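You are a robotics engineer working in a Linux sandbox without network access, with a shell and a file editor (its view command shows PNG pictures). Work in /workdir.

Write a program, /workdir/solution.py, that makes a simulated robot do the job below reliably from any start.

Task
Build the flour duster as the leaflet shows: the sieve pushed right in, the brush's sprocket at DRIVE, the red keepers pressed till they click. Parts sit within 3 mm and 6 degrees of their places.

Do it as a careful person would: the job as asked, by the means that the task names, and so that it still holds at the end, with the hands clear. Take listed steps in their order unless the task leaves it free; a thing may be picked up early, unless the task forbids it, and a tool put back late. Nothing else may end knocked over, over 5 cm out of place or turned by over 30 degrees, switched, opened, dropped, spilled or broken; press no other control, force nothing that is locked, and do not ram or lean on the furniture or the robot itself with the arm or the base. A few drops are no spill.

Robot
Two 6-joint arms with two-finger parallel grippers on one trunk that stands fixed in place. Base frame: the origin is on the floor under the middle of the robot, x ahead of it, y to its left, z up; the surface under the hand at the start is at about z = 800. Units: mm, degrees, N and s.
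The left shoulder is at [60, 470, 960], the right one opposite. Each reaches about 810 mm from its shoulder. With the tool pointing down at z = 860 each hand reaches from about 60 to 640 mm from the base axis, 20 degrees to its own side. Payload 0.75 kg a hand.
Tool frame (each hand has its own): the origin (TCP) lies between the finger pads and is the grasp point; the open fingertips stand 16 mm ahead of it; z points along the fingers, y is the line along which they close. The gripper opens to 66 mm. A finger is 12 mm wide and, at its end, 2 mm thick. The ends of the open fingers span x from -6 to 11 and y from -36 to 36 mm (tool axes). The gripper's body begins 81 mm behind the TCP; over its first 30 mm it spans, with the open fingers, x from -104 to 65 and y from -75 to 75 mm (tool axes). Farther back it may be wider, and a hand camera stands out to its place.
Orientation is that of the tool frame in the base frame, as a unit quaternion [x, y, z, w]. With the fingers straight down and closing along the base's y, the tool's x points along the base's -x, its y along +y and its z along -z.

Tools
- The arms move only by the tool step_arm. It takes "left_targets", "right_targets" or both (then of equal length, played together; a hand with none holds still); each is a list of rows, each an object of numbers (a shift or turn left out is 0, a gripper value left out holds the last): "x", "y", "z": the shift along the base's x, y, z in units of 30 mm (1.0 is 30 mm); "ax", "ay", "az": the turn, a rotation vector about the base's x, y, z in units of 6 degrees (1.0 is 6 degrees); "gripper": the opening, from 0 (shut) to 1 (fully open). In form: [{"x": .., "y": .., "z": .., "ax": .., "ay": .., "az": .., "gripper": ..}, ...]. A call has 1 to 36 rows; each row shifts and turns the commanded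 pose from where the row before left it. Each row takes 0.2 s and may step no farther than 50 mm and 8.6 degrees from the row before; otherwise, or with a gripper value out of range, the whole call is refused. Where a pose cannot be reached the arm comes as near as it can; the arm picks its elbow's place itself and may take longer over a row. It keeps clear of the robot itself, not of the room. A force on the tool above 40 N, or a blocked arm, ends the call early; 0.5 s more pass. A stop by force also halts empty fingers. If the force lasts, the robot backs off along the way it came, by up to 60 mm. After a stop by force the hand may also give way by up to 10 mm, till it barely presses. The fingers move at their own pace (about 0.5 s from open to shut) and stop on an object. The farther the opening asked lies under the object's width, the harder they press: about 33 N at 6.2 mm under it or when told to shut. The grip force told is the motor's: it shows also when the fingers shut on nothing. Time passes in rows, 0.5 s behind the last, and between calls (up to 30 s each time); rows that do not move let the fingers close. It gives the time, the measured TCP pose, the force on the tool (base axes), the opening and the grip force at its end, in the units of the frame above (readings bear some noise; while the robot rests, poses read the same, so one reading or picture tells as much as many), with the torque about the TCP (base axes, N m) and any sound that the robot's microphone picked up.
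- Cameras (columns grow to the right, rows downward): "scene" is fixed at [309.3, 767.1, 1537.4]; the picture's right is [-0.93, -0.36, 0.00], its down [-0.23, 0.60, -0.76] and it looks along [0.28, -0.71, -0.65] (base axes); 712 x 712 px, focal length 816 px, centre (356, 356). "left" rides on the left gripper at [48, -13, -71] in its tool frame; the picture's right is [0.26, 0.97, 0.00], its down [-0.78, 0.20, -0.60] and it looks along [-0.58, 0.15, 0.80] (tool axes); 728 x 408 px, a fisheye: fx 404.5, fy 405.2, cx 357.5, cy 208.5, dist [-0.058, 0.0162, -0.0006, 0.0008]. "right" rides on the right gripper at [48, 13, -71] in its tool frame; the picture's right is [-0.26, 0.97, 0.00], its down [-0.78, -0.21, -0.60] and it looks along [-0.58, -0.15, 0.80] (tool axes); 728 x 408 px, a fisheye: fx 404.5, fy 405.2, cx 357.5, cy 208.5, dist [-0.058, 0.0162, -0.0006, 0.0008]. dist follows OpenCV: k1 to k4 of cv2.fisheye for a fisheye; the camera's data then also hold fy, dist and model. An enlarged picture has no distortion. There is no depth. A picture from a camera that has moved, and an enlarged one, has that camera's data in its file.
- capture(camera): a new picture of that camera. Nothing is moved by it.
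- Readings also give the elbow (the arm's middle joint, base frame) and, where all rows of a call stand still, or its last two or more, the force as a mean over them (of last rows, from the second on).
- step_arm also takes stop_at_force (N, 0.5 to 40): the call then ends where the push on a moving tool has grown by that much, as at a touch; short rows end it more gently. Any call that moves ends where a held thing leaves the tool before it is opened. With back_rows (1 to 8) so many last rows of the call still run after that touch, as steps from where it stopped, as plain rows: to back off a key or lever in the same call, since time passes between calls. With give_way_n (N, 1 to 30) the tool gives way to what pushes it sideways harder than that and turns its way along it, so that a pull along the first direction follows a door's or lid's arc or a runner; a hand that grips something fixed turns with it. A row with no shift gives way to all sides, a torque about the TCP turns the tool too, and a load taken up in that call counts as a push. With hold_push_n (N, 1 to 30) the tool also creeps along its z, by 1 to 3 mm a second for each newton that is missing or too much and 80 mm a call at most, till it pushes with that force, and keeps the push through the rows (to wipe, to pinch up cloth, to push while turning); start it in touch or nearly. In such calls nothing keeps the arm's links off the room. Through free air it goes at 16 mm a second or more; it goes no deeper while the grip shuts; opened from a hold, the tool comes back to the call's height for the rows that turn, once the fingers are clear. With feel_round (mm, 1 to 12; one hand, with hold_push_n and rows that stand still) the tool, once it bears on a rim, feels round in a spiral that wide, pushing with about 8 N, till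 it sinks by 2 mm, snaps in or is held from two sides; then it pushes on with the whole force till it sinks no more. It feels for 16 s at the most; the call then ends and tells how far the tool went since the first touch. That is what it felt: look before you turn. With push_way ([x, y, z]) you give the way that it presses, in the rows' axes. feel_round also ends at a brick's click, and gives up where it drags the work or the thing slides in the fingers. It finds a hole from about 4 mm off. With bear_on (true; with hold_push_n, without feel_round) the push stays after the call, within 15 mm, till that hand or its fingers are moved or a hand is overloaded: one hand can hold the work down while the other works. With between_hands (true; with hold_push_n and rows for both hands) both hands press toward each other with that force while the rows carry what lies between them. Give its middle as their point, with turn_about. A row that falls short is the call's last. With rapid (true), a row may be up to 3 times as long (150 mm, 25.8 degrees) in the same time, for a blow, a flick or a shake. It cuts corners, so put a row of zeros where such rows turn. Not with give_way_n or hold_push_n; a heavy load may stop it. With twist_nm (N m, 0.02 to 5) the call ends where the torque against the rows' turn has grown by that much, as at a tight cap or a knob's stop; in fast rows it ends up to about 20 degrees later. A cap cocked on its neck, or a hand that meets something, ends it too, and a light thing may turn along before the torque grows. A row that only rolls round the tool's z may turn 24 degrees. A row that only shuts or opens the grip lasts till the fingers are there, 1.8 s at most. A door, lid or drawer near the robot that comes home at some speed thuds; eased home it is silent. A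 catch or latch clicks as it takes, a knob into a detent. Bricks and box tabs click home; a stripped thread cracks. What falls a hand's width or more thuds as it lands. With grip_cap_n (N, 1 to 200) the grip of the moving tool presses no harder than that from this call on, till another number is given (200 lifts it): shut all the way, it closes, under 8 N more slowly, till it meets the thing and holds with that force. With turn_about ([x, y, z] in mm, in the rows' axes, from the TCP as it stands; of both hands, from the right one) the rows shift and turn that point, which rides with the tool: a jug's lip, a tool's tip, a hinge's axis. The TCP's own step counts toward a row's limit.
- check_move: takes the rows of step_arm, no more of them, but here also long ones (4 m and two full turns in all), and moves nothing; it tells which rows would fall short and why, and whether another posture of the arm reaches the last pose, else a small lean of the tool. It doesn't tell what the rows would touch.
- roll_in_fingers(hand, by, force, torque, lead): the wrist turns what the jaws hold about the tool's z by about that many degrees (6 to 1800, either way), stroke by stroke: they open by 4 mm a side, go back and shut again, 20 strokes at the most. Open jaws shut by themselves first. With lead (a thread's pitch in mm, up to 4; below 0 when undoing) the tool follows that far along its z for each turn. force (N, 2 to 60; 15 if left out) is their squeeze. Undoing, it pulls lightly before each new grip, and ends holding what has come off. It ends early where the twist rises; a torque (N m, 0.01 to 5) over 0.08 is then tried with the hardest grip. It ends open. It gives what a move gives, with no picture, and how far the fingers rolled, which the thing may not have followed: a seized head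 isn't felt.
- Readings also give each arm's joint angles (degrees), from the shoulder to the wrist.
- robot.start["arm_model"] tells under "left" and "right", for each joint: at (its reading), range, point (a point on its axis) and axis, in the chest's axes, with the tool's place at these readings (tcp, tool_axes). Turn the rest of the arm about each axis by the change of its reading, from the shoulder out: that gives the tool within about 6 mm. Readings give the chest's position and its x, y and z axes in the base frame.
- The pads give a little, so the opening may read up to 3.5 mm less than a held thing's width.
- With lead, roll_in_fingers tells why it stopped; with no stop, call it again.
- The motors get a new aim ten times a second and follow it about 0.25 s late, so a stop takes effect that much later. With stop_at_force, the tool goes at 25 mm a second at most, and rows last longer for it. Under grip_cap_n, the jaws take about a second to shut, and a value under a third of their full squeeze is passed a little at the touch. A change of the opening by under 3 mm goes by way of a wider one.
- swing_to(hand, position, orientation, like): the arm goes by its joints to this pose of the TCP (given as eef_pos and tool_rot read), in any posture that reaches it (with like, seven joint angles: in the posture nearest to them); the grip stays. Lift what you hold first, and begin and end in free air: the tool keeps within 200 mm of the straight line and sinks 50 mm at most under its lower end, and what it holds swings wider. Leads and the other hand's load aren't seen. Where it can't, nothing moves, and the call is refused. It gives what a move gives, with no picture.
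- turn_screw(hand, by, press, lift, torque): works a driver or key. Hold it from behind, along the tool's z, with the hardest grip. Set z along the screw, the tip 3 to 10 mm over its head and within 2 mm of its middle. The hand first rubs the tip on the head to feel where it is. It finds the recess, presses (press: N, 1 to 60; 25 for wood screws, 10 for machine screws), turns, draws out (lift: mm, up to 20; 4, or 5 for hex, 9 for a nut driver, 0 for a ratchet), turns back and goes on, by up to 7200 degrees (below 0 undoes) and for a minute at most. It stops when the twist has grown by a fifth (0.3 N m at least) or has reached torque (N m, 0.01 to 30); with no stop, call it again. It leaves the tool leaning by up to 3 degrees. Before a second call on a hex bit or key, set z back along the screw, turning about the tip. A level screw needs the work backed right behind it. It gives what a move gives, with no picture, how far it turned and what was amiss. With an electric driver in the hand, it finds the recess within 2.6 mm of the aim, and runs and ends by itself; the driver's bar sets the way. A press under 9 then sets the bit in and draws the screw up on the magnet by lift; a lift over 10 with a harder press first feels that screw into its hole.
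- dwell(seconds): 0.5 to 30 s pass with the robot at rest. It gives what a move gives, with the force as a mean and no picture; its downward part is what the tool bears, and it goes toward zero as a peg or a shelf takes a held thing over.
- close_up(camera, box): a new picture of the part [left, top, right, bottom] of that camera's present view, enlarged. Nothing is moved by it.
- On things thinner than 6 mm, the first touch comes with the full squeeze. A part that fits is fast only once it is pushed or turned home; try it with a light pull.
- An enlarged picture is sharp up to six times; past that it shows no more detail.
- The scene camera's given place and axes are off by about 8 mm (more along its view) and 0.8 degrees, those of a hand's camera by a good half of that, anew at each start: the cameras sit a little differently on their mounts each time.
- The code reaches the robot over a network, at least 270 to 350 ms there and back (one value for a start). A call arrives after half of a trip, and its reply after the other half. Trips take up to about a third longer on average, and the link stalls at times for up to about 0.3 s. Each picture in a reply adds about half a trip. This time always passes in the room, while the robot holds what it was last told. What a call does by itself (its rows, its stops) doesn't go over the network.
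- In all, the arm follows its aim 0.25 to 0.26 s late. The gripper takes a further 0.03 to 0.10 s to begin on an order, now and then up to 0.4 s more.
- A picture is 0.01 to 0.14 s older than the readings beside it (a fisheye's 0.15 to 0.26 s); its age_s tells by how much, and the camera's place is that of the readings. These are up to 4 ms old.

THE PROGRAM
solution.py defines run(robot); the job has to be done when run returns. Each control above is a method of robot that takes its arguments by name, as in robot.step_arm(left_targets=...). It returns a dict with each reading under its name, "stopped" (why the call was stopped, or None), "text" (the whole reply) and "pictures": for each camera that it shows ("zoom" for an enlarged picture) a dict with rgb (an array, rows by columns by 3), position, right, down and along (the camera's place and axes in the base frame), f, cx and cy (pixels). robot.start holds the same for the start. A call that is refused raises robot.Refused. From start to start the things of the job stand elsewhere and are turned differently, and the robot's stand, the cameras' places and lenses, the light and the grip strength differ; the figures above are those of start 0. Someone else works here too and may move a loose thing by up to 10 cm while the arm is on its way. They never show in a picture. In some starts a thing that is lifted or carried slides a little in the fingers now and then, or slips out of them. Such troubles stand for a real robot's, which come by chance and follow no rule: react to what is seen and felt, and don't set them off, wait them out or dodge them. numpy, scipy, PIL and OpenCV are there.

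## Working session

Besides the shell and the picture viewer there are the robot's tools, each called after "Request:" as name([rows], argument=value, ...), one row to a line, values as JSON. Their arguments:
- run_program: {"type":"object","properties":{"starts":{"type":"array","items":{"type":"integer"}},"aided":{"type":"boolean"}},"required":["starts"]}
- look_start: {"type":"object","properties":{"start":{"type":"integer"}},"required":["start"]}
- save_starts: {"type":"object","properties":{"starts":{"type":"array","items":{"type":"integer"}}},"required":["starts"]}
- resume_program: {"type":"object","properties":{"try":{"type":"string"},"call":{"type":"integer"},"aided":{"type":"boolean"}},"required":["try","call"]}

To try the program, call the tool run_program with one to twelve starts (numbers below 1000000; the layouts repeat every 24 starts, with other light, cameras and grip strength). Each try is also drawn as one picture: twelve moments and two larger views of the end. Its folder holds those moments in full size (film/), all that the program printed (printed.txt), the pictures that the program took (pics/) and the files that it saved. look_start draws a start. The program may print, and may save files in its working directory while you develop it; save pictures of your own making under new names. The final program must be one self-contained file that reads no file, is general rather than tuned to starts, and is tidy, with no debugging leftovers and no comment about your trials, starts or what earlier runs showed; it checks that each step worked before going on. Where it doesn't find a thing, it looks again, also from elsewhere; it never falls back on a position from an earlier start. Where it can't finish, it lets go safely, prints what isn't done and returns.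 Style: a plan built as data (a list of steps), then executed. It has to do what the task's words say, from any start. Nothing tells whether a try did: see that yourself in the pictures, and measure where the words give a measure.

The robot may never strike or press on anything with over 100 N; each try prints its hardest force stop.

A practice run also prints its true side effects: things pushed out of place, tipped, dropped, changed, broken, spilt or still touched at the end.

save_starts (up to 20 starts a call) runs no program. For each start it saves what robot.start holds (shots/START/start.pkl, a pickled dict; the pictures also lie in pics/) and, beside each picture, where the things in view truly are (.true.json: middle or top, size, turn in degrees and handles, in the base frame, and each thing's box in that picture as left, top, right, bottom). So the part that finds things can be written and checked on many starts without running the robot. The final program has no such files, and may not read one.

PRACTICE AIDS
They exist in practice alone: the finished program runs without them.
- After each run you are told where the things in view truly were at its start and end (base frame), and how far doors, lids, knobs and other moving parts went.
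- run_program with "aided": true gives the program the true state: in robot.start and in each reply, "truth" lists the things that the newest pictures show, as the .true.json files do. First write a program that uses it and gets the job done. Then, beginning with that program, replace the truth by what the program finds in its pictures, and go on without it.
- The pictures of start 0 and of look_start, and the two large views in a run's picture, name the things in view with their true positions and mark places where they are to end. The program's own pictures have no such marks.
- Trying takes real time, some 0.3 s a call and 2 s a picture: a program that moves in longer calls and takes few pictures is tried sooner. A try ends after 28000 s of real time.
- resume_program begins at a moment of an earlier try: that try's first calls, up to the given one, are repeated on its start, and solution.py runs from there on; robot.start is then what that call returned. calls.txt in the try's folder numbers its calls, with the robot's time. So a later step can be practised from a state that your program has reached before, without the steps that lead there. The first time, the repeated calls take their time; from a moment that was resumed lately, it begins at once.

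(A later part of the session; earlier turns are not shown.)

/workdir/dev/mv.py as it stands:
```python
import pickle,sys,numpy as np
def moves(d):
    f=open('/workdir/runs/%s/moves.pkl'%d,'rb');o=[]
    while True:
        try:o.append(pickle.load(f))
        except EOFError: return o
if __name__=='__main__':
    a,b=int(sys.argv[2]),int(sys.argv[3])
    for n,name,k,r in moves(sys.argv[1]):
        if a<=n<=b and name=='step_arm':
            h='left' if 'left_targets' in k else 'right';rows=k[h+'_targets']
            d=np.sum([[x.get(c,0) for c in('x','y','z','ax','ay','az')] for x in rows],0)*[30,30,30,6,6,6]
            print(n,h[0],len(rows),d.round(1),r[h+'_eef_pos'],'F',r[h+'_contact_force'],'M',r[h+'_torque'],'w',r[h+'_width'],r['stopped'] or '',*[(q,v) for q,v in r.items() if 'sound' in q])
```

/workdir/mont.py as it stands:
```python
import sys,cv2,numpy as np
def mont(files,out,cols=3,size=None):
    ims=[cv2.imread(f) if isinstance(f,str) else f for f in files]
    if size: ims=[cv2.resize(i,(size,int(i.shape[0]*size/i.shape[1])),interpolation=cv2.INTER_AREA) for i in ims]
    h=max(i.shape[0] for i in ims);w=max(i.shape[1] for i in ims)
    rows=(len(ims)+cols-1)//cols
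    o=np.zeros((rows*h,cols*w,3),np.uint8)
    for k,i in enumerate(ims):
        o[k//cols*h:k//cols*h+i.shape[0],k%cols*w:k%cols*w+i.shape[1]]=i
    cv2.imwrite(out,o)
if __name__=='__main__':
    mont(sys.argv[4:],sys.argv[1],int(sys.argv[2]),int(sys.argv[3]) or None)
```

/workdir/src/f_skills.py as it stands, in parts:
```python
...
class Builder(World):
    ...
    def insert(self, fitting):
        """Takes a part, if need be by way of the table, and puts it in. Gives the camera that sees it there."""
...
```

```bash
cd /workdir; cat runs/023_start13/trace.txt | cut -c1-240
```

```text
[126 0s] == step 5 push the sieve in
[128 260s] spot trough right 1.64 (400.1 54.3 -1.6 y-145.3 t0.3) err [-1.1  1.2 -1.6] y-0 tilt 0 1.5s
[131 269s] spot sieve left 1.80 (706.3 380.0 17.6 y96.0 t0.5) err [-1.8 -0.1  0.6] y-0 tilt 0 0.8s
[131 269s] move_aside 0.5s
[131 269s] take sieve left w32 pad [  0. -28.   9.] tilt 38 q [-10.  52.  57.  18.  35. -28.]
[133 273s] refine sieve left 1.51 (704.6 380.4 19.3 y94.8 t1.0) err [-3.5  0.5  2.3] y-1 tilt 0 0.3s
[136 278s]   reach 1 [-0.7 -0.3 -1. ] (1.3, 2)
[137 280s]   took w 31.8
[138 282s] set_down sieve (335.0 420.0 -0.5 y-60.0 t0.0) q [ -0.  24. 118. -19.  73. 161.]
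[140 289s] hold sieve True 0.54 w31.3 moved [-0.5  1.1  2.5 -0.9 -3.6 -0.6] err [-1.2 -0.4  0.6] y-0 tilt 7
[141 292s]   reach 1 [-0.   0.8  0. ] (3,)
[144 296s] STOPPED stopped in row 1 (left hand): the force on the tool passed its limit at 40 N (the readings are from after the stop); the commanded pose is now the measured one
[144 296s] PRINT push the sieve in: the left arm was stopped: stopped in row 1 (left hand): the force on the tool passed its limit at 40 N (the readings are from after the stop); the commanded pose is now the measured one
[148 304s] spot sieve left 2.09 (337.5 420.4 0.6 y-60.3 t0.8) err [-0.5  0.3  0.6] y-0 tilt 0 0.9s
[148 304s] take sieve left w32 pad [  0. -38.   9.] tilt 1 q [-16.   2. 140.   1.  38. -47.]
[150 308s] refine sieve left 2.08 (337.3 421.0 -0.1 y-60.5 t0.2) err [-0.7  1.  -0.1] y-0 tilt 0 0.2s
[153 313s]   took w 31.4
[154 314s] insert sieve q [-50.  32.  84.  -0.  63.   5.]
[157 322s] trough by right 0.41 moved [-0.6 -1.5 -0.3 -0.2  0.3  0.1] (398.9 55.2 -0.6 y-145.2 t0.3) err [-2.2  2.  -0.6] y-0 tilt 0
[157 322s] hold sieve True 0.55 w31.4 moved [ 0.5 -0.5 -1.5  0.5  0.6 -0.3] err [-1.4 -0.8  1.7] y0 tilt 2
[159 328s]   home_in 2 [-0.7  0.5 -0.2] [-0.2 -0.   0.1]
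[160 331s]   push lag [ 0.5  1.3 -0.9] F [-5.4, 7.1, 3.1] w 31.6
[161 331s] trough by right 0.42 moved [-1.4 -0.  -0.2  0.2 -0.4 -0.1] (399.8 55.7 -0.6 y-145.3 t0.1) err [-1.2  2.8 -0.6] y-0 tilt 0
[162 337s]   push lag [ 1.  -0.9 -1.5] F [-10.1, 13.1, 8.5] w 31.6
[166 342s] trough by right 0.42 moved [ 0.  -0.   0.8 -0.1  0.3  0. ] (399.8 55.9 0.1 y-145.2 t0.2) err [-1.2  2.8  0.1] y-0 tilt 0
[166 342s] INSPECT sieve right 0.52 [-0.1  1.9] [ 0.7  0.1  1.  -0.2  1.9  0.3] err [-2.4  1.6  0.7] y0 tilt 0
[166 342s] == step 6 seat the bearing opposite DRIVE
[169 354s] spot bearing left 1.86 (440.1 314.3 1.5 y75.0 t0.7) err [-1.8  0.3  1.6] y-0 tilt 0 2.3s
[169 354s] take bearing left w15 pad [0.  0.  7.5] tilt 7 q [-23.  21. 110.   1.  42.  -8.]
[171 359s] refine bearing left 2.17 (441.1 313.9 0.9 y74.7 t0.1) err [-0.8 -0.1  1. ] y-0 tilt 0 0.5s
[174 365s]   took w 14.3
[175 366s] insert bearing q [-40.  41.  67.  -2.  65.  16.]
[177 369s] trough by left 0.65 moved [ 0.9  2.4 -1.4  0.1 -0.1  0.1] (400.5 52.7 -1.1 y-145.1 t0.1) err [-0.6 -0.3 -1.1] y-0 tilt 0
[177 369s] hold bearing True 0.63 w14.3 moved [-0.4  0.7 -0.6 -0.1  0.  -0.6] err [-0.8 -0.8  1.1] y0 tilt 0
[182 382s]   home_in 5 [0.3 0.7 0.7] [-0.6 -0.2  0.3]
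[183 384s]   push lag [ 0.4 -0.9  5.9] F [-4.6, 4.5, 0.3] w 14.3
[184 386s]   push lag [-0.5  0.2 -5.7] F [2.5, -2.9, 16.1] w 14.3
[185 388s]   push lag [-0.9  0.5 -5.5] F [1.3, -0.1, 19.9] w 14.3
[186 389s]   push lag [-1.   0.5 -5.4] F [-1.3, 1.0, 24.8] w 14.3
[190 394s] trough by left 0.56 moved [ 0.3 -0.1  1.3 -0.2 -0.   0. ] (400.1 52.7 0.3 y-145.1 t0.2) err [-0.8 -0.4  0.3] y-0 tilt 0
[190 394s] INSPECT bearing left 0.57 [0.2 0.2] [-0.1  0.1  0.2 -0.5  0.  -0.1] err [-0.9 -0.5  0.8] y-0 tilt 0
[190 394s] == step 7 seat the bearing at DRIVE
[192 399s] spot bearing left 2.01 (440.9 245.9 1.2 y58.5 t0.1) err [-1.1  0.9  1.3] y-1 tilt 0 2.5s
[192 399s] take bearing left w15 pad [0.  0.  7.5] tilt 8 q [-30.  25. 103.  -0.  44.   1.]
[194 404s] refine bearing left 2.13 (441.2 245.2 1.1 y58.5 t0.1) err [-0.8  0.2  1.2] y-0 tilt 0 0.5s
[197 410s]   reach 1 [-0.5  1.1 -0.1] (1.3, 2)
[198 411s]   took w 14.8
[199 412s] insert bearing q [-61.  38.  71.   1.  63.  -6.]
[201 416s] trough by left 0.45 moved [-0.2 -0.9  0.2  0.2  0.  -0. ] (400.1 53.0 0.5 y-145.1 t0.0) err [-0.9  0.   0.5] y-0 tilt 0
[201 416s] hold bearing True 0.62 w14.7 moved [-0.6  0.7 -0.5  0.   0.4 -0.2] err [-0.8 -1.2  1.1] y-0 tilt 1
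[203 423s]   home_in 2 [-0.2  0.2  0.8] [0.1 0.1 0. ]
[204 425s]   push lag [-0.1 -0.2 -1.3] F [0.7, -1.7, 3.1] w 14.4
[205 427s]   push lag [ 0.   0.6 -4.7] F [2.1, -3.6, 13.3] w 14.4
[206 429s]   push lag [-0.2  1.  -4.6] F [-6.3, 11.7, 12.7] w 14.4
[207 430s]   push lag [-0.3  1.  -4.5] F [-0.5, -0.5, 20.2] w 14.4
[211 434s] trough by left 0.52 moved [ 0.3  0.3  0.5 -0.1  0.2 -0. ] (400.1 52.7 1.2 y-145.1 t0.1) err [-1.  -0.4  1.2] y-0 tilt 0
[211 434s] INSPECT bearing left 0.62 [0.1 0.3] [-0.3 -0.   0.1 -0.1  0.   0. ] err [-1.3 -0.4  1.6] y-0 tilt 0
[211 434s] == step 8 lay the brush in
[214 443s] spot brush right 2.03 (534.0 -259.8 32.7 y-88.7 t0.3) err [-1.9 -1.8 -0.3] y0 tilt 11 1.1s
[214 443s] take brush right w41 pad [0. 0. 0.] tilt 23 q [ 15.  37.  81.  26.  60. -89.]
[216 448s] refine brush right 1.75 (532.5 -261.6 33.4 y-88.9 t0.3) err [-3.4 -3.6  0.3] y0 tilt 11 0.2s
[219 453s]   took w 39.8
[220 455s] insert brush q [ 60.  47.  57. -11.  57.  30.]
[223 463s] trough by left 0.47 moved [-0.7 -0.5 -0.7 -0.2 -0.1 -0.1] (399.9 53.7 0.6 y-145.2 t0.3) err [-1.   0.5  0.6] y-0 tilt 0
[223 463s] hold brush True 0.50 w39.8 moved [ 0.4 -2.5  5.4 -2.7  1.7  1.5] err [-1.2 -2.   0.9] y-1 tilt 8
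[229 477s]   home_in 6 [ 1.1  1.4 14.1] [ 1.  -0.8 -0.1]
[230 479s]   push lag [-2.3  1.4  0.7] F [-0.6, -0.5, 10.4] w 39.8
[231 481s]   push lag [0.7 0.3 9.3] F [-2.3, -5.3, -5.7] w 39.8
[235 486s] PRINT lay the brush in: the trough is not where it was
[240 494s] spot trough left 1.87 (393.6 44.5 0.2 y33.8 t0.3) err [-1.2 -0.4  0.2] y180 tilt 0 1.3s
[242 497s] trough by left 0.55 moved [-0.   0.1  0.2 -0.  -0.1  0.2] (394.0 44.4 0.2 y-146.1 t0.1) err [-0.9 -0.6  0.2] y-0 tilt 0
[242 497s] INSPECT brush left 0.42 [-1.2  1.3] [-1.2  0.2 -1.2  0.   0.2  0. ] err [-1.9 -1.9 -0.7] y-0 tilt 12
[242 497s] == step 9 click in the keeper opposite DRIVE
[244 503s] spot keeper left 2.30 (447.7 419.1 1.0 y28.8 t0.0) err [-1.3  1.1  1.5] y-0 tilt 0 2.1s
[244 503s] take keeper left w15 pad [ 0.   0.  22.5] tilt 8 q [ -4.  18. 113.  -9.  46.  63.]
[246 509s] refine keeper left 2.25 (448.2 417.9 0.4 y28.8 t0.5) err [-0.8 -0.2  0.9] y-0 tilt 0 0.4s
[249 514s]   took w 14.1
[250 515s] insert keeper q [-41.  40.  62.  -2.  72.  15.]
[252 519s] trough by left 0.55 moved [ 0.4 -0.4 -0.  -0.1  0.1  0.1] (393.7 44.7 0.0 y-146.0 t0.1) err [-1.2 -0.3  0. ] y0 tilt 0
[252 519s] hold keeper True 0.68 w14.1 moved [-0.1  1.4  1.6  0.   0.4 -0.5] err [-1.1  0.   0.9] y-0 tilt 1
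[255 527s]   home_in 3 [-0.1 -0.2 -1. ] [ 0.1 -0.3  0.3]
[256 529s]   push lag [-0.3 -0.  -0.5] F [1.7, -1.3, 3.5] w 14.1
[257 531s]   push lag [-0.7 -0.1 -5.7] F [3.7, -2.3, 16.0] w 14.1
[258 532s]   push lag [-0.9  0.2 -5.6] F [-10.4, 9.8, 12.2] w 14.1
[259 534s]   push lag [-1.   0.2 -5.5] F [2.0, 0.1, 22.2] w 14.1
[260 535s]   push lag [-1.1  0.4 -5.4] F [-13.3, 12.8, 20.5] w 14.1
[261 537s]   push lag [-1.3  1.  -4.2] F [-1.1, 3.6, 30.5] w 14.3
[265 541s] trough by left 0.56 moved [-0.   0.5  0.4 -0.1 -0.1 -0.1] (393.8 44.5 0.6 y-146.1 t0.2) err [-1.1 -0.6  0.6] y-0 tilt 0
[265 541s] INSPECT keeper left 0.67 [0.9 0.2] [ 0.2  0.1  0.9 -0.1 -0.3 -0.1] err [-0.9 -0.   1.4] y-0 tilt 0
[265 541s] == step 10 click in the keeper at DRIVE
[267 546s] spot keeper left 2.29 (539.1 300.6 8.8 y147.2 t0.2) err [-0.8  0.6  1.3] y0 tilt 0 2.5s
[267 546s] take keeper left w15 pad [ 0.   0.  22.5] tilt 7 q [-22.  37.  77.   8.  65. -83.]
[269 552s] refine keeper left 2.13 (538.1 301.0 8.8 y147.5 t0.5) err [-1.8  1.   1.3] y0 tilt 0 0.3s
[272 557s]   took w 14.2
[273 559s] insert keeper q [-62.  37.  67.   1.  69.  -6.]
[275 564s] trough by left 0.48 moved [-0.2 -0.4  0.6  0.  -0.   0.1] (393.6 45.1 1.1 y-145.9 t0.2) err [-1.3 -0.   1.1] y0 tilt 0
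[275 564s] hold keeper True 0.67 w14.2 moved [-1.   0.7 -0.2  0.5  0.5 -1.1] err [-0.5 -0.6  0.7] y-0 tilt 3
[281 579s]   home_in 6 [ 0.  -0.6  5.1] [-0.3 -0.1  0.3]
[282 581s]   push lag [-0.   1.4 -0.7] F [2.4, -4.2, 4.5] w 14.2
[283 583s]   push lag [-0.4  0.3 -6. ] F [2.0, -3.6, 14.9] w 14.2
[284 584s]   push lag [-0.5  0.3 -5.9] F [-1.5, 5.0, 19.8] w 14.2
[285 586s]   push lag [-0.6  0.5 -5.9] F [-6.4, 13.8, 18.9] w 14.2
[286 587s]   push lag [-0.7  0.6 -5.8] F [-1.0, 0.4, 29.3] w 14.2
[287 588s]   push lag [-0.6  1.  -4.4] F [-1.3, 2.6, 30.9] w 14.2
[291 593s] trough by left 0.58 moved [ 0.4  1.3 -0.8  0.1  0.1 -0.1] (394.3 43.5 0.4 y-146.1 t0.1) err [-0.7 -1.5  0.4] y-0 tilt 0
[291 593s] INSPECT keeper left 0.63 [1.4 0.4] [ 0.1  0.4  1.4  0.  -0.2 -0.5] err [-0.9 -0.6  1.8] y0 tilt 0
[291 593s] == step 11 put the lid on
[294 602s] spot lid right 1.59 (661.1 -314.8 7.8 y96.5 t0.1) err [-1.9 -1.8 -0.2] y-1 tilt 0 0.7s
[294 602s] take lid right w54 pad [ 0.  0. 22.] tilt 30 q [16. 43. 72. -8. 36. 15.]
[296 605s] refine lid right 1.26 (661.2 -314.3 7.9 y96.5 t0.2) err [-1.8 -1.3 -0.1] y-0 tilt 0 0.3s
[300 611s]   reach 2 [ 2.  -2.5  0.6] (1.3, 2)
[301 613s]   took w 55.2
[302 614s] insert lid q [ 47.  56.  32.  30.  85. -77.]
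[305 623s] trough by left 0.55 moved [ 0.  -0.8 -0.4  0.1 -0.1  0.1] (393.7 43.8 -0.1 y-146.0 t0.1) err [-1.3 -1.2 -0.1] y-0 tilt 0
[305 623s] hold lid True 0.58 w55.2 moved [ 5.6 -3.5  1.8  0.2  0.3 -2.7] err [-0.9 -3.2 -1.9] y1 tilt 6
[305 623s] PRINT put the lid on: the lid has shifted in the fingers
[307 626s] move_aside 0.5s
[307 626s] set_down lid (405.0 -210.0 0.0 y90.0 t0.0) q [ 47.  18. 118. -47.  30.  88.]
[310 637s] hold lid True 0.26 w55.2 moved [-5.6  2.9 -2.4 -0.9 -0.3  2.3] err [-1.8 -0.8  0. ] y0 tilt 2
[311 641s]   reach 1 [-0.5 -0.6  2. ] (3,)
[317 651s] spot lid right 1.74 (406.2 -209.5 -0.4 y88.7 t0.1) err [-0.8 -0.5 -0.4] y-0 tilt 0 1.1s
[317 651s] take lid right w14 pad [ 0.  0. 22.] tilt 22 q [ 28.  22. 110.  30.  41. -83.]
[319 656s] refine lid right 1.66 (404.6 -210.1 -1.0 y88.6 t1.4) err [-2.8 -1.2 -1. ] y-0 tilt 0 0.4s
[322 661s]   reach 1 [0.5 1.  0.3] (1.3, 2)
[323 662s]   took w 13.2
[324 664s] insert lid q [ 60.  42.  57. -12.  61.  30.]
[327 672s] trough by left 0.44 moved [-0.3 -0.6  0.8 -0.2  0.  -0.2] (393.4 44.9 0.7 y-146.2 t0.2) err [-1.5 -0.2  0.7] y-0 tilt 0
[327 672s] hold lid True 0.39 w13.1 moved [-0.3 -5.4 -0.1 -1.5  0.1 -0.7] err [ 0.3 -4.2 -0.1] y1 tilt 2
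[333 686s]   home_in 6 [ 1.5 -0.5  6.3] [ 0.2 -0.3 -0.1]
[334 688s]   push lag [ -2.4  -2.5 -13. ] F [1.9, 4.5, 16.0] w 13.2
[335 689s]   push lag [-0.4 -0.4 -9.3] F [0.6, 1.1, 21.1] w 13.5
[336 690s]   push lag [-0.4 -0.6 -9.3] F [-7.3, -12.8, 21.0] w 13.4
[337 692s]   push lag [-0.6 -1.  -9.1] F [-9.3, -15.1, 27.2] w 13.4
[341 696s] trough by left 0.46 moved [-0.6  0.7 -0.   0.1 -0.1  0.4] (394.3 44.4 0.6 y-145.8 t0.1) err [-0.6 -0.7  0.6] y0 tilt 0
[341 696s] INSPECT lid left 0.29 [2.7 1.2] [ 0.6  0.2  2.8 -2.9 -0.1 -1. ] err [ 0.4 -4.5 -1.6] y0 tilt 8
[344 705s] trough by left 0.64 moved [ 0.6 -0.7 -0.8  0.1  0.  -0.2] (393.6 44.5 -0.2 y-146.0 t0.1) err [-1.4 -0.4 -0.2] y-0 tilt 0
[344 705s] INSPECT lid left 0.25 [-1.8  1.4] [-0.2  0.4 -1.8 -0.5 -1.1 -0.6] err [-1.1 -5.2 -7. ] y0 tilt 8
[344 705s] == step 12 check that the sieve is still right in
[346 709s] trough by left 0.45 moved [-0.3  0.1  0.3 -0.  -0.1 -0.1] (393.8 44.6 0.1 y-146.2 t0.2) err [-1.1 -0.3  0.1] y-0 tilt 0
[346 709s] INSPECT sieve left 0.49 [0.3 0.8] [-0.2 -0.3  0.7 -0.5 -0.7  0.2] err [-1.2 -0.3  0.3] y0 tilt 0
[346 709s] == step 13 take the hands away
[347 715s] == step 14 end
[347 715s] cpu 65
```

View /workdir/runs/023_start13/film.png

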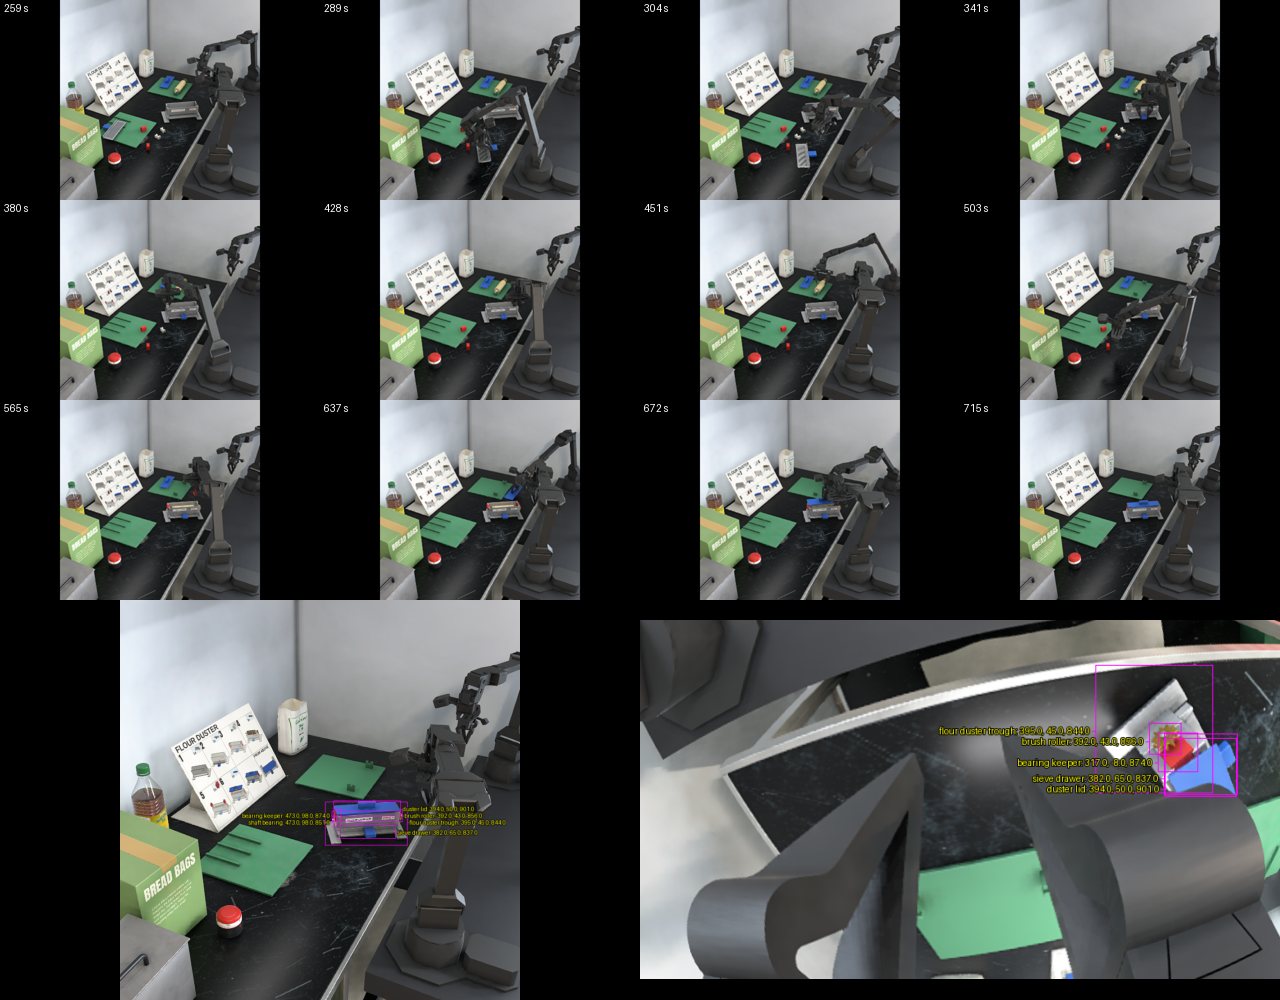

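```bash
cd /workdir; python dev/mv.py 023_start13 141 145; echo; python dev/mv.py 023_start13 220 236; echo; python dev/mv.py 023_start13 252 264; echo;  python dev/mv.py 023_start13 275 290; echo; python dev/mv.py 023_start13 327 340; python - <<'EOF'
import sys; sys.path.insert(0,'/workdir/dev')
from mv import moves
for n,name,k,r in moves('023_start13'):
    if n in (261,287,225): print(n,r['text']); print([x for x in r])
EOF
```

```text
141 l 5 [ -0.2   2.2 -25.6   3.   -8.4  -1.1] [317.6, 408.8, 828.2] F [7.6, 0.5, -5.7] M [-0.08, 0.27, -0.01] w 31.3 
142 l 4 [  2.3  -1.5 -15.3   0.    0.7  -0. ] [318.9, 408.0, 819.7] F [-4.8, 1.3, 4.2] M [0.03, 0.21, -0.12] w 31.3 
143 l 2 [-4.8  0.4 -3.7  0.   0.7  0.1] [319.1, 408.1, 819.3] F [1.8, 2.6, 16.1] M [0.08, 0.32, -0.19] w 31.3 
144 l 1 [0 0 0 0 0 0] [318.4, 408.5, 818.1] F [0.5, -0.2, 1.9] M [-0.02, -0.18, -0.02] w 43.3 stopped in row 1 (left hand): the force on the tool passed its limit at 40 N (the readings are from after the stop); the commanded pose is now the measured one
145 l 1 [0. 0. 0. 0. 0. 0.] [318.4, 408.5, 818.1] F [0.0, 0.2, 0.8] M [0.03, -0.07, -0.01] w 43.3 

220 r 3 [ 4.3 -0.4 36.4  0.3 -1.6  0.1] [532.3, -263.5, 855.7] F [1.9, 1.2, -8.0] M [0.12, -0.25, -0.13] w 39.8 
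221 r 23 [-138.8  318.1   57.3   -2.    -4.9  -55.3] [398.6, 57.0, 925.8] F [2.1, 4.6, 1.1] M [-0.08, 0.14, -0.03] w 39.8 
222 l 10 [110.3 -30.3 -63.3 -18.  -34.9 -46.7] [275.8, 165.7, 996.0] F [2.7, -6.4, 0.8] M [0.2, 0.03, -0.01] w 20.5 
224 r 6 [ -5.1   0.1 -18.1   0.6  -1.6   0.6] [392.9, 55.2, 902.9] F [-3.0, -4.7, -4.2] M [0.17, -0.14, 0.07] w 39.8 
225 r 7 [ 0.4  1.5  5.   0.4 -0.  -0.2] [394.1, 57.9, 911.2] F [2.9, 7.3, 0.6] M [-0.29, 0.02, -0.06] w 39.8 
226 r 6 [-0.5 -0.8 -1.9 -0.2 -0.  -0.1] [393.6, 57.5, 911.2] F [2.3, 4.9, 0.3] M [-0.16, 0.01, -0.07] w 39.8 
227 r 6 [-0.  -0.3 -1.9  0.   0.1  0. ] [393.7, 56.1, 907.4] F [3.6, 6.8, 0.5] M [-0.23, 0.07, -0.04] w 39.8 
228 r 7 [-0.1  0.8  1.3  0.2 -0.   0. ] [393.7, 57.3, 911.5] F [0.8, 2.2, 0.8] M [-0.15, -0.01, -0.06] w 39.8 
229 r 6 [-0.1 -0.1 -1.8  0.1  0.1  0. ] [393.2, 56.9, 908.9] F [-0.2, 1.0, -0.8] M [-0.14, -0.06, -0.01] w 39.8 
230 r 4 [ -1.9  -0.4 -26.5  -1.1   0.4   0.1] [395.4, 55.6, 894.2] F [-0.6, -0.5, 10.4] M [-0.08, 0.47, 0.08] w 39.8 
231 r 4 [ 3.2  1.4 27.1  1.2 -0.8 -0. ] [394.8, 55.3, 895.6] F [-2.3, -5.3, -5.7] M [0.2, -0.19, 0.09] w 39.8 
232 r 2 [ -0.5  -1.7 -16.8  -1.    0.5  -0.2] [395.3, 55.3, 894.1] F [-5.5, -11.3, -1.9] M [0.27, -0.05, 0.09] w 39.8 
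233 r 1 [0 0 0 0 0 0] [395.3, 55.3, 894.0] F [-6.5, -13.6, -0.8] M [0.56, 0.02, 0.33] w 39.9 
234 r 6 [-19.2  -9.7  49.3   0.2   0.2  -0.1] [376.5, 47.9, 931.4] F [7.0, 13.1, -1.8] M [0.21, -0.12, 0.04] w 43.5 
236 l 1 [0. 0. 0. 0. 0. 0.] [275.7, 167.0, 996.4] F [2.7, -2.5, -0.7] M [0.02, 0.07, -0.01] w 20.5 

253 l 8 [ 15.4  16.5 -49.7  -0.8   0.5   0.2] [474.1, 97.9, 925.9] F [1.3, 0.0, 3.0] M [0.1, 0.27, -0.01] w 14.1 
254 l 5 [-2.4 -2.9  0.5  0.1 -0.1 -0.2] [470.2, 95.0, 923.3] F [-7.3, 6.5, -2.0] M [-0.22, -0.07, 0.02] w 14.1 
255 l 6 [ 1.   0.   1.9 -0.2 -0.1 -0.3] [471.9, 95.2, 928.3] F [1.8, -0.9, 3.1] M [0.05, 0.22, -0.03] w 14.1 
256 l 5 [  0.2   0.8 -19.   -0.1   0.2  -0. ] [472.2, 95.3, 910.8] F [1.7, -1.3, 3.5] M [0.16, 0.15, -0.04] w 14.1 
257 l 6 [ -0.8   0.3 -22.2   0.   -0.    0.1] [472.9, 95.5, 896.1] F [3.7, -2.3, 16.0] M [0.36, 0.33, 0.0] w 14.1 
258 l 3 [ 0.5 -1.3 -2.5  0.3  0.1  0. ] [473.1, 95.2, 896.0] F [-10.4, 9.8, 12.2] M [-0.08, 0.09, -0.05] w 14.1 
259 l 3 [-2.5  1.7 -8.4  0.6  0.6 -0.1] [473.2, 95.2, 895.9] F [2.0, 0.1, 22.2] M [0.37, 0.36, -0.08] w 14.1 
260 l 3 [ 0.3 -1.6 -2.3  0.   0.3 -0.1] [473.3, 95.0, 895.8] F [-13.3, 12.8, 20.5] M [0.01, -0.18, 0.01] w 14.1 
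261 l 3 [-2.1  1.2 -6.5  0.3  0.5  0.2] [473.5, 94.4, 894.6] F [-1.1, 3.6, 30.5] M [0.44, 0.26, -0.07] w 14.3 
262 l 2 [ 7.7 -2.  34.9 -2.3 -3.   0.4] [473.1, 94.4, 894.6] F [7.0, -5.7, 6.2] M [0.06, 0.4, -0.04] w 14.1 
263 l 1 [0 0 0 0 0 0] [473.3, 94.3, 894.4] F [5.8, -3.5, 1.2] M [0.18, 0.13, -0.02] w 20.0 
264 l 6 [-3.   6.7 58.1 -0.5 -0.8  0.1] [468.3, 99.6, 938.4] F [2.0, -0.9, -5.1] M [-0.2, -0.14, 0.0] w 20.0 

276 l 9 [-23.8  -8.9 -76.7   2.2  -2.3  -0.4] [318.6, -7.0, 924.4] F [2.8, -3.9, 12.4] M [0.37, 0.35, -0.04] w 14.2 
277 l 6 [-3.1 -2.8  0.1 -0.3 -0.1  0.1] [314.4, -11.2, 922.5] F [1.5, -1.5, 3.8] M [0.18, 0.12, 0.03] w 14.2 
278 l 6 [ 0.6  1.3  1.1  0.3  0.1 -0.2] [315.5, -9.4, 923.1] F [4.0, -6.2, 4.1] M [0.1, 0.17, 0.02] w 14.2 
279 l 6 [-0.1 -0.2  1.7  0.   0.  -0.1] [313.0, -9.7, 924.9] F [0.3, -1.4, 4.2] M [0.15, 0.21, -0.02] w 14.2 
280 l 6 [ 2.  -0.3  0.  -0.3 -0.3  0.3] [316.3, -10.6, 925.0] F [0.5, -0.7, 3.0] M [0.03, 0.12, -0.01] w 14.2 
281 l 6 [-0.7  0.8 -1.1  0.2  0.2 -0.1] [315.6, -9.5, 923.4] F [2.4, -2.7, 3.6] M [0.11, 0.15, -0.02] w 14.2 
282 l 5 [  0.6   1.3 -21.7   0.3   0.2   0.2] [315.6, -10.8, 906.1] F [2.4, -4.2, 4.5] M [0.08, 0.04, 0.05] w 14.2 
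283 l 4 [ -0.8   0.3 -16.8   0.2   0.1  -0. ] [316.0, -11.0, 897.5] F [2.0, -3.6, 14.9] M [0.35, 0.27, -0.02] w 14.2 
284 l 3 [-1.2 -0.1 -5.7  0.3  0.4 -0.2] [316.1, -11.0, 897.5] F [-1.5, 5.0, 19.8] M [0.34, 0.3, -0.03] w 14.2 
285 l 3 [-0.3 -1.4 -3.2  0.3  0.2 -0.2] [316.2, -11.2, 897.4] F [-6.4, 13.8, 18.9] M [-0.17, 0.06, -0.05] w 14.2 
286 l 3 [-0.6  2.8 -7.7  0.6  0.4  0. ] [316.3, -11.3, 897.3] F [-1.0, 0.4, 29.3] M [0.49, 0.11, -0.05] w 14.2 
287 l 3 [-1.1  0.8 -5.7  0.3  0.2 -0.1] [316.2, -11.7, 896.0] F [-1.3, 2.6, 30.9] M [0.41, 0.08, 0.03] w 14.2 
288 l 2 [ 5.2 -6.4 38.2 -3.1 -1.8  0.6] [315.9, -11.5, 896.2] F [-1.8, 3.2, -1.3] M [-0.18, -0.07, -0.06] w 14.2 
289 l 1 [0 0 0 0 0 0] [315.8, -10.8, 896.3] F [-3.5, 6.6, -0.7] M [-0.18, -0.1, 0.02] w 20.2 
290 l 6 [-5.7  3.6 58.3 -0.8 -0.2 -0.4] [310.8, -6.0, 940.2] F [0.5, -2.7, -5.3] M [-0.19, -0.08, -0.02] w 20.2 

328 r 5 [ -4.5  -0.2 -18.    0.5   0.3  -1.5] [388.9, 52.8, 921.4] F [6.2, 11.7, 7.0] M [-0.24, 0.3, 0.0] w 13.1 
329 r 6 [-0.5 -0.4 -2.  -0.   0.4  0.3] [388.4, 52.7, 921.4] F [4.4, 10.7, 8.9] M [-0.27, 0.39, 0.02] w 13.1 
330 r 6 [ 0.1 -0.1  1.1 -0.   0.2  0.1] [390.8, 49.6, 922.7] F [-0.5, 1.0, 1.8] M [-0.19, 0.02, -0.06] w 13.1 
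331 r 6 [-1.6  2.5 -1.1  0.3 -0.3  0.4] [389.2, 53.1, 921.4] F [1.4, 2.1, 4.3] M [-0.2, 0.11, -0.03] w 13.1 
332 r 6 [-0.4 -0.6  0.6 -0.3 -0.1 -0.2] [388.7, 51.9, 922.6] F [0.4, 4.2, 2.6] M [-0.27, 0.06, -0.09] w 13.1 
333 r 6 [-0.1  0.6 -0.3  0.2  0.   0.1] [387.3, 53.4, 921.2] F [4.9, 7.5, 8.5] M [-0.21, 0.46, -0.05] w 13.1 
334 r 4 [ -1.5   0.3 -18.9  -0.4   0.1   0. ] [389.6, 56.0, 920.3] F [1.9, 4.5, 16.0] M [-0.12, 0.56, 0.04] w 13.2 
335 r 3 [ 0.6 -0.8 -9.6 -0.1 -0.2  0. ] [389.9, 56.5, 919.8] F [0.6, 1.1, 21.1] M [-0.2, 0.5, -0.02] w 13.5 
336 r 3 [ 0.7  0.1 -6.8 -0.4  0.6 -0.1] [389.9, 56.7, 919.8] F [-7.3, -12.8, 21.0] M [-0.2, 0.22, -0.07] w 13.4 
337 r 3 [-0.7 -1.1 -9.2 -0.8  0.8  0.1] [390.1, 57.0, 919.6] F [-9.3, -15.1, 27.2] M [-0.2, 0.23, -0.09] w 13.4 
338 r 3 [ 3.   6.6 47.6  4.2 -2.9 -0.2] [390.1, 57.2, 920.3] F [2.0, 4.6, 5.3] M [-0.25, 0.33, -0.05] w 13.6 
339 r 1 [0 0 0 0 0 0] [390.1, 56.9, 919.9] F [-4.4, -9.8, -1.3] M [0.25, -0.12, 0.05] w 25.3 
340 r 6 [-19.9 -11.   51.1   0.3  -0.   -0. ] [374.0, 47.3, 960.9] F [7.9, 14.2, 0.3] M [0.24, -0.14, 0.08] w 25.3 
225 time_s: 468.9
left_eef_pos: [275.9, 166.3, 995.8]
left_tool_rot: [0.429, 0.851, -0.132, 0.272]
left_contact_force: [3.1, -4.9, -1.1]
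left_torque: [0.1, 0.2, 0.01]
left_width: 20.5
left_grasp_force: 0.1
left_joint angles: [55.5, -15.6, 0.0, 126.2, -2.9, 34.2, 3.7]
left_elbow: [45.2, 489.1, 1265.5]
right_eef_pos: [394.1, 57.9, 911.2]
right_tool_rot: [-0.313, 0.926, 0.037, 0.206]
right_contact_force: [2.9, 7.3, 0.6]
right_torque: [-0.29, 0.02, -0.06]
right_width: 39.8
right_grasp_force: 24.3
right_joint angles: [61.8, 45.8, 0.0, 50.6, -14.4, 63.7, 28.6]
right_elbow: [183.3, -242.5, 1127.0]
right joints allow a turn about the tool's z of: [140.0, -200.0]
chest position: [-0.1, -0.0, 960.0]
chest axes: [[1.0, 0.0, 0.0], [0.0, 1.0, 0.0], [0.0, 0.0, 1.0]]
stops so far: 1, the hardest at 40 N
['stopped', 'text', 'time_s', 'left_eef_pos', 'left_tool_rot', 'left_contact_force', 'left_torque', 'left_width', 'left_grasp_force', 'left_joint angles', 'left_elbow', 'right_eef_pos', 'right_tool_rot', 'right_contact_force', 'right_torque', 'right_width', 'right_grasp_force', 'right_joint angles', 'right_elbow', "right joints allow a turn about the tool's z of", 'chest position', 'chest axes', 'stops so far', 'truth']
261 time_s: 536.8
left_eef_pos: [473.5, 94.4, 894.6]
left_tool_rot: [0.49, 0.868, -0.041, 0.07]
left_contact_force: [-1.1, 3.6, 30.5]
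left_torque: [0.44, 0.26, -0.07]
left_width: 14.3
left_grasp_force: 24.4
left_joint angles: [41.2, 39.0, 0.0, 63.3, 3.2, 69.0, -18.7]
left_elbow: [237.2, 315.3, 1156.3]
right_eef_pos: [172.0, -196.7, 1063.5]
right_tool_rot: [-0.005, 1.0, 0.007, 0.017]
right_contact_force: [0.7, 0.3, 0.5]
right_torque: [0.05, -0.02, 0.02]
right_width: 43.5
right_grasp_force: 0.0
right_joint angles: [68.7, -13.1, 0.0, 103.6, -1.5, 88.0, 68.1]
right_elbow: [54.9, -480.8, 1267.1]
left joints allow a turn about the tool's z of: [150.0, -190.0]
chest position: [-0.5, 0.1, 960.0]
chest axes: [[1.0, 0.0, 0.0007], [0.0, 1.0, -0.0001], [-0.0007, 0.0001, 1.0]]
stops so far: 1, the hardest at 40 N
['stopped', 'text', 'time_s', 'left_eef_pos', 'left_tool_rot', 'left_contact_force', 'left_torque', 'left_width', 'left_grasp_force', 'left_joint angles', 'left_elbow', 'right_eef_pos', 'right_tool_rot', 'right_contact_force', 'right_torque', 'right_width', 'right_grasp_force', 'right_joint angles', 'right_elbow', "left joints allow a turn about the tool's z of", 'chest position', 'chest axes', 'stops so far', 'truth']
287 time_s: 588.5
left_eef_pos: [316.2, -11.7, 896.0]
left_tool_rot: [0.496, 0.865, -0.036, 0.065]
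left_contact_force: [-1.3, 2.6, 30.9]
left_torque: [0.41, 0.08, 0.03]
left_width: 14.2
left_grasp_force: 24.2
left_joint angles: [62.2, 36.2, 0.0, 67.9, -0.5, 67.4, 2.5]
left_elbow: [164.1, 272.0, 1166.6]
right_eef_pos: [171.6, -196.9, 1064.0]
right_tool_rot: [-0.005, 1.0, 0.008, 0.017]
right_contact_force: [0.8, 0.1, -0.1]
right_torque: [-0.03, 0.01, 0.03]
right_width: 43.5
right_grasp_force: 0.0
right_joint angles: [68.7, -13.2, 0.0, 103.6, -1.5, 88.0, 68.1]
right_elbow: [58.1, -476.7, 1266.2]
left joints allow a turn about the tool's z of: [170.0, -170.0]
chest position: [-0.5, 0.1, 960.1]
chest axes: [[1.0, 0.0, 0.0004], [0.0, 1.0, -0.0002], [-0.0004, 0.0002, 1.0]]
stops so far: 1, the hardest at 40 N
['stopped', 'text', 'time_s', 'left_eef_pos', 'left_tool_rot', 'left_contact_force', 'left_torque', 'left_width', 'left_grasp_force', 'left_joint angles', 'left_elbow', 'right_eef_pos', 'right_tool_rot', 'right_contact_force', 'right_torque', 'right_width', 'right_grasp_force', 'right_joint angles', 'right_elbow', "left joints allow a turn about the tool's z of", 'chest position', 'chest axes', 'stops so far', 'truth']
```

```bash
cd /workdir; F=runs/023_start13/fits; python mont.py v/a.png 3 620 $F/265_inspect.jpg $F/291_inspect.jpg $F/327_hold_lid.jpg $F/341_inspect.jpg $F/344_inspect.jpg $F/319_refine_lid.jpg; ls v | head -80; python - <<'EOF'
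import sys; sys.path.insert(0,'/workdir/dev')
from mv import moves
keys=set()
for n,name,k,r in moves('023_start13'):
    keys|=set(r)
    if n in (265,291,344): print(n,[t for t in r['truth'] if 'keeper' in t['name'] or 'lid' in t['name']])
print(keys)
EOF
```

```text
a.png
b.png
brush.png
lid.png
ov0.png
ov1.png
ov2.png
ov3.png
sieve.png
265 [{'name': 'duster lid', 'centre': [663.0, -313.0, 824.0], 'size': [198.0, 64.0, 32.0], 'yaw': -83.0, 'tilt': 0, 'foot_top_z': [808.0, 840.0]}, {'name': 'bearing keeper', 'centre': [473.0, 97.0, 874.0], 'size': [15.0, 32.0, 27.0], 'yaw': -146.0, 'tilt': 0, 'foot_top_z': [861.0, 888.0]}, {'name': 'bearing keeper', 'centre': [540.0, 300.0, 821.0], 'size': [15.0, 32.0, 27.0], 'yaw': -33.0, 'tilt': 0, 'foot_top_z': [808.0, 835.0]}]
291 [{'name': 'duster lid', 'centre': [663.0, -313.0, 824.0], 'size': [198.0, 64.0, 32.0], 'yaw': -83.0, 'tilt': 0, 'foot_top_z': [808.0, 840.0]}, {'name': 'bearing keeper', 'centre': [473.0, 97.0, 874.0], 'size': [15.0, 32.0, 27.0], 'yaw': -146.0, 'tilt': 0, 'foot_top_z': [861.0, 888.0]}, {'name': 'bearing keeper', 'centre': [317.0, -8.0, 874.0], 'size': [15.0, 32.0, 27.0], 'yaw': -147.0, 'tilt': 0, 'foot_top_z': [861.0, 888.0]}]
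344 [{'name': 'duster lid', 'centre': [394.0, 50.0, 901.0], 'size': [198.0, 64.0, 32.0], 'yaw': -147.0, 'tilt': 8, 'foot_top_z': [880.0, 921.0]}, {'name': 'bearing keeper', 'centre': [473.0, 98.0, 874.0], 'size': [15.0, 32.0, 27.0], 'yaw': -145.0, 'tilt': 0, 'foot_top_z': [860.0, 887.0]}, {'name': 'bearing keeper', 'centre': [317.0, -8.0, 874.0], 'size': [15.0, 32.0, 27.0], 'yaw': -147.0, 'tilt': 0, 'foot_top_z': [861.0, 888.0]}]
{'1.72 times; it has an f, cx and cy of its own', '2.63 times; it has an f, cx and cy of its own', 'right_contact_force', '1.47 times; it has an f, cx and cy of its own', 'left_eef_pos', 'left_joint angles', 'heard', '1.68 times; it has an f, cx and cy of its own', '1.25 times; it has an f, cx and cy of its own', 'right_mean force', "left joints allow a turn about the tool's z of", '1.70 times; it has an f, cx and cy of its own', '1.95 times; it has an f, cx and cy of its own', 'chest axes', '3.54 times; it has an f, cx and cy of its own', 'right_tool_rot', '1.29 times; it has an f, cx and cy of its own', '1.24 times; it has an f, cx and cy of its own', '1.21 times; it has an f, cx and cy of its own', '1.16 times; it has an f, cx and cy of its own', '1.30 times; it has an f, cx and cy of its own', '1.71 times; it has an f, cx and cy of its own', '3.08 times; it has an f, cx and cy of its own', '1.69 times; it has an f, cx and cy of its own', '2.31 times; it has an f, cx and cy of its own', 'chest position', '2.75 times; it has an f, cx and cy of its own', 'stopped in row 1 (left hand)', '3.56 times; it has an f, cx and cy of its own', 'right_joint angles', 'right_torque', '3.01 times; it has an f, cx and cy of its own', 'right_width', 'taken', 'right hand out of reach, approached as far as the arm can', '1.88 times; it has an f, cx and cy of its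 own', '1.55 times; it has an f, cx and cy of its own', '1.57 times; it has an f, cx and cy of its own', 'left_grasp_force', 'stopped', 'time_s', '1.83 times; it has an f, cx and cy of its own', "right joints allow a turn about the tool's z of", 'truth', 'left_tool_rot', 'right_elbow', '3.41 times; it has an f, cx and cy of its own', 'stops so far', '2.99 times; it has an f, cx and cy of its own', 'right_grasp_force', 'right_eef_pos', '2.96 times; it has an f, cx and cy of its own', '1.65 times; it has an f, cx and cy of its own', 'left_elbow', 'left_width', '2.59 times; it has an f, cx and cy of its own', '3.59 times; it has an f, cx and cy of its own', 'left_mean force', '3.04 times; it has an f, cx and cy of its own', 'text', '2.30 times; it has an f, cx and cy of its own', 'left_torque', 'left_contact_force'}
```

View /workdir/v/a.png

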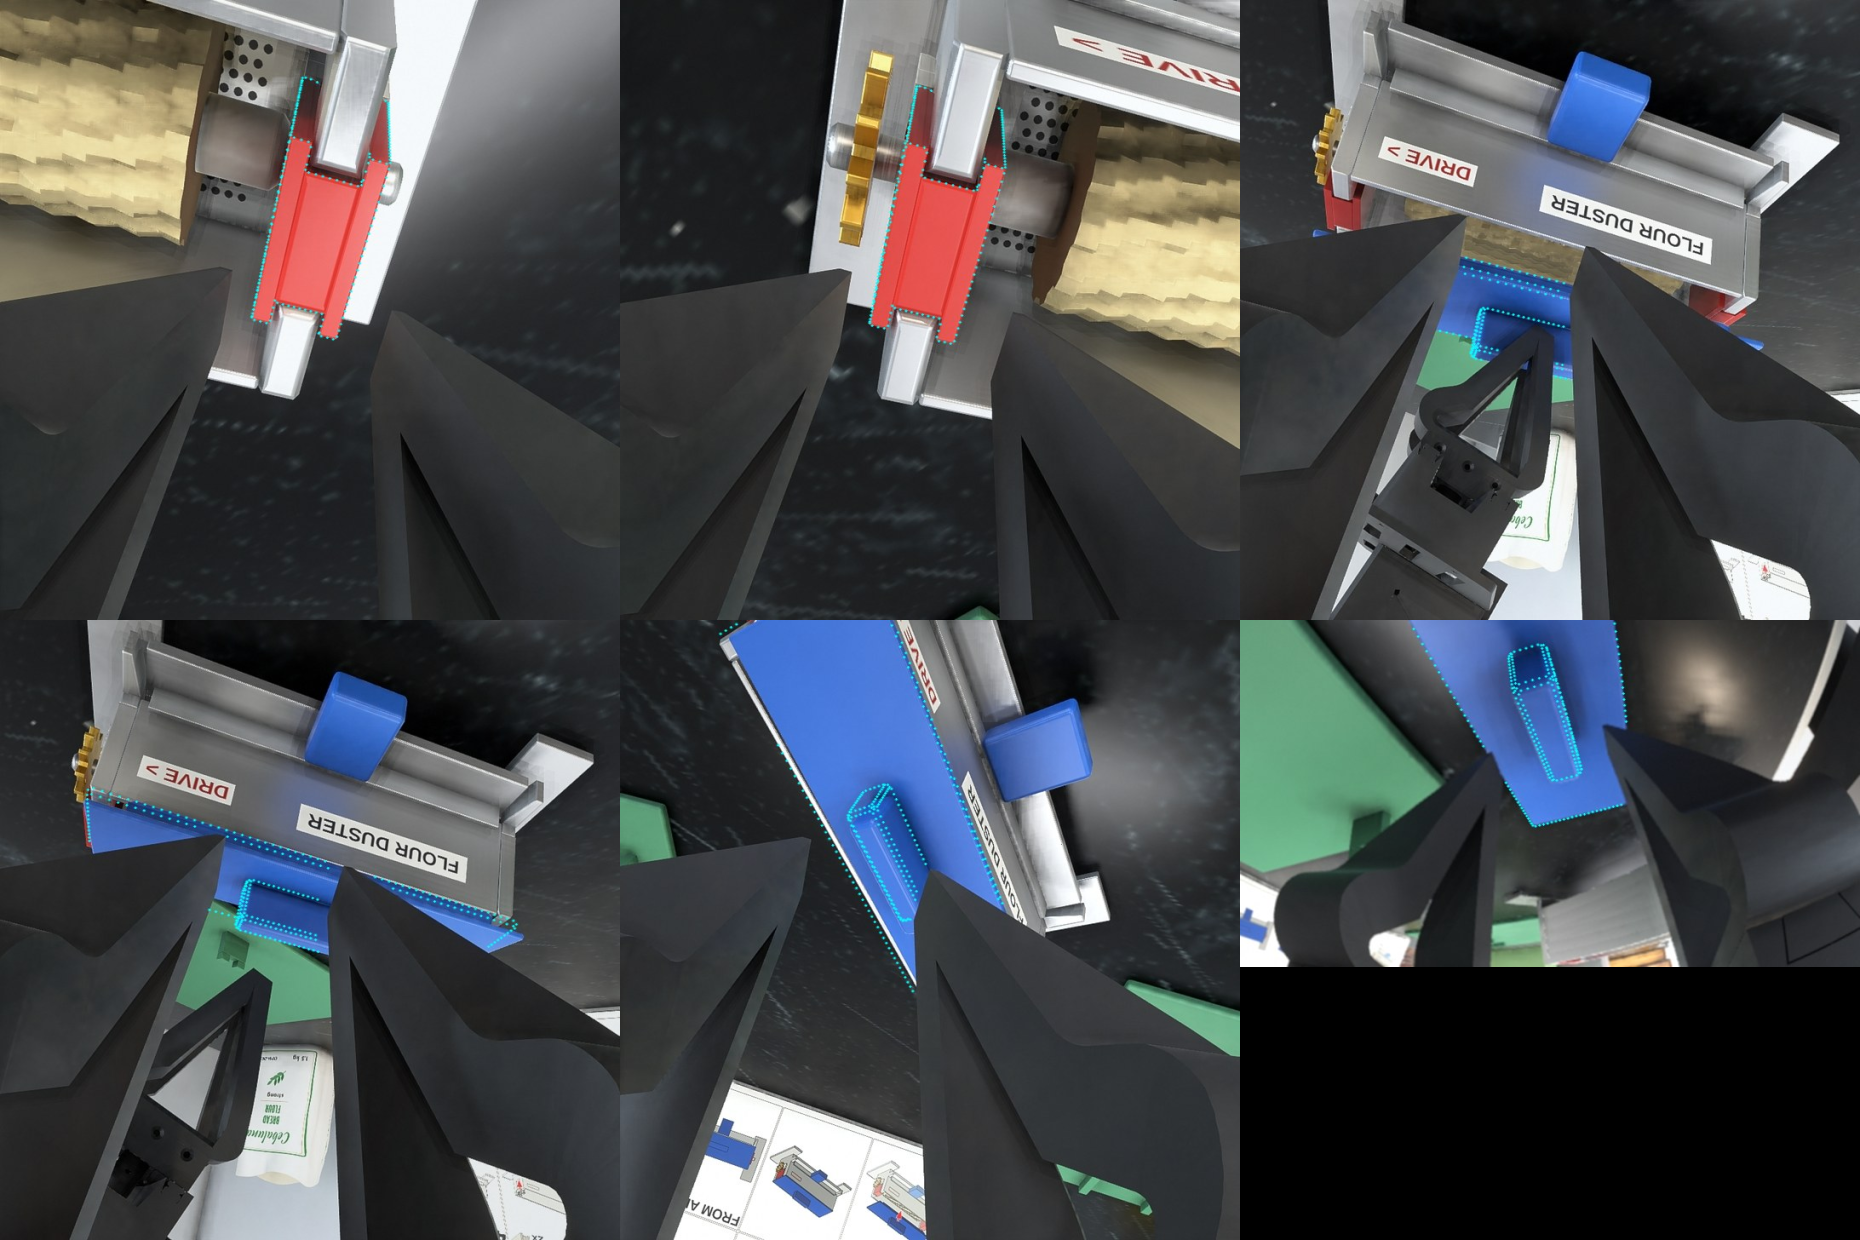

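```bash
cd /workdir; python - <<'EOF'
import sys; sys.path.insert(0,'/workdir/dev')
from mv import moves
for n,name,k,r in moves('023_start13'):
    if 'heard' in r: print(n,r['heard'],[l for l in r['text'].split('\n') if 'heard' in l])
    for q in r:
        if 'reach' in q: print(n,q,r[q])
EOF
python mont.py v/a.png 2 900 v/lid.png runs/023_start13/film/11*; ls runs/023_start13/pics | tail -12
```

```text
257 snap ['heard: snap']
283 snap ['heard: snap']
303 right hand out of reach, approached as far as the arm can row 19 (row 19: the arm is stretched; short by 19.0 mm and 5.0 degrees)
338 pop ['heard: pop']
364_zoom.json
364_zoom.png
366_right.json
366_right.png
375_zoom.json
375_zoom.png
389_zoom.json
389_zoom.png
392_zoom.json
392_zoom.png
395_zoom.json
395_zoom.png
```

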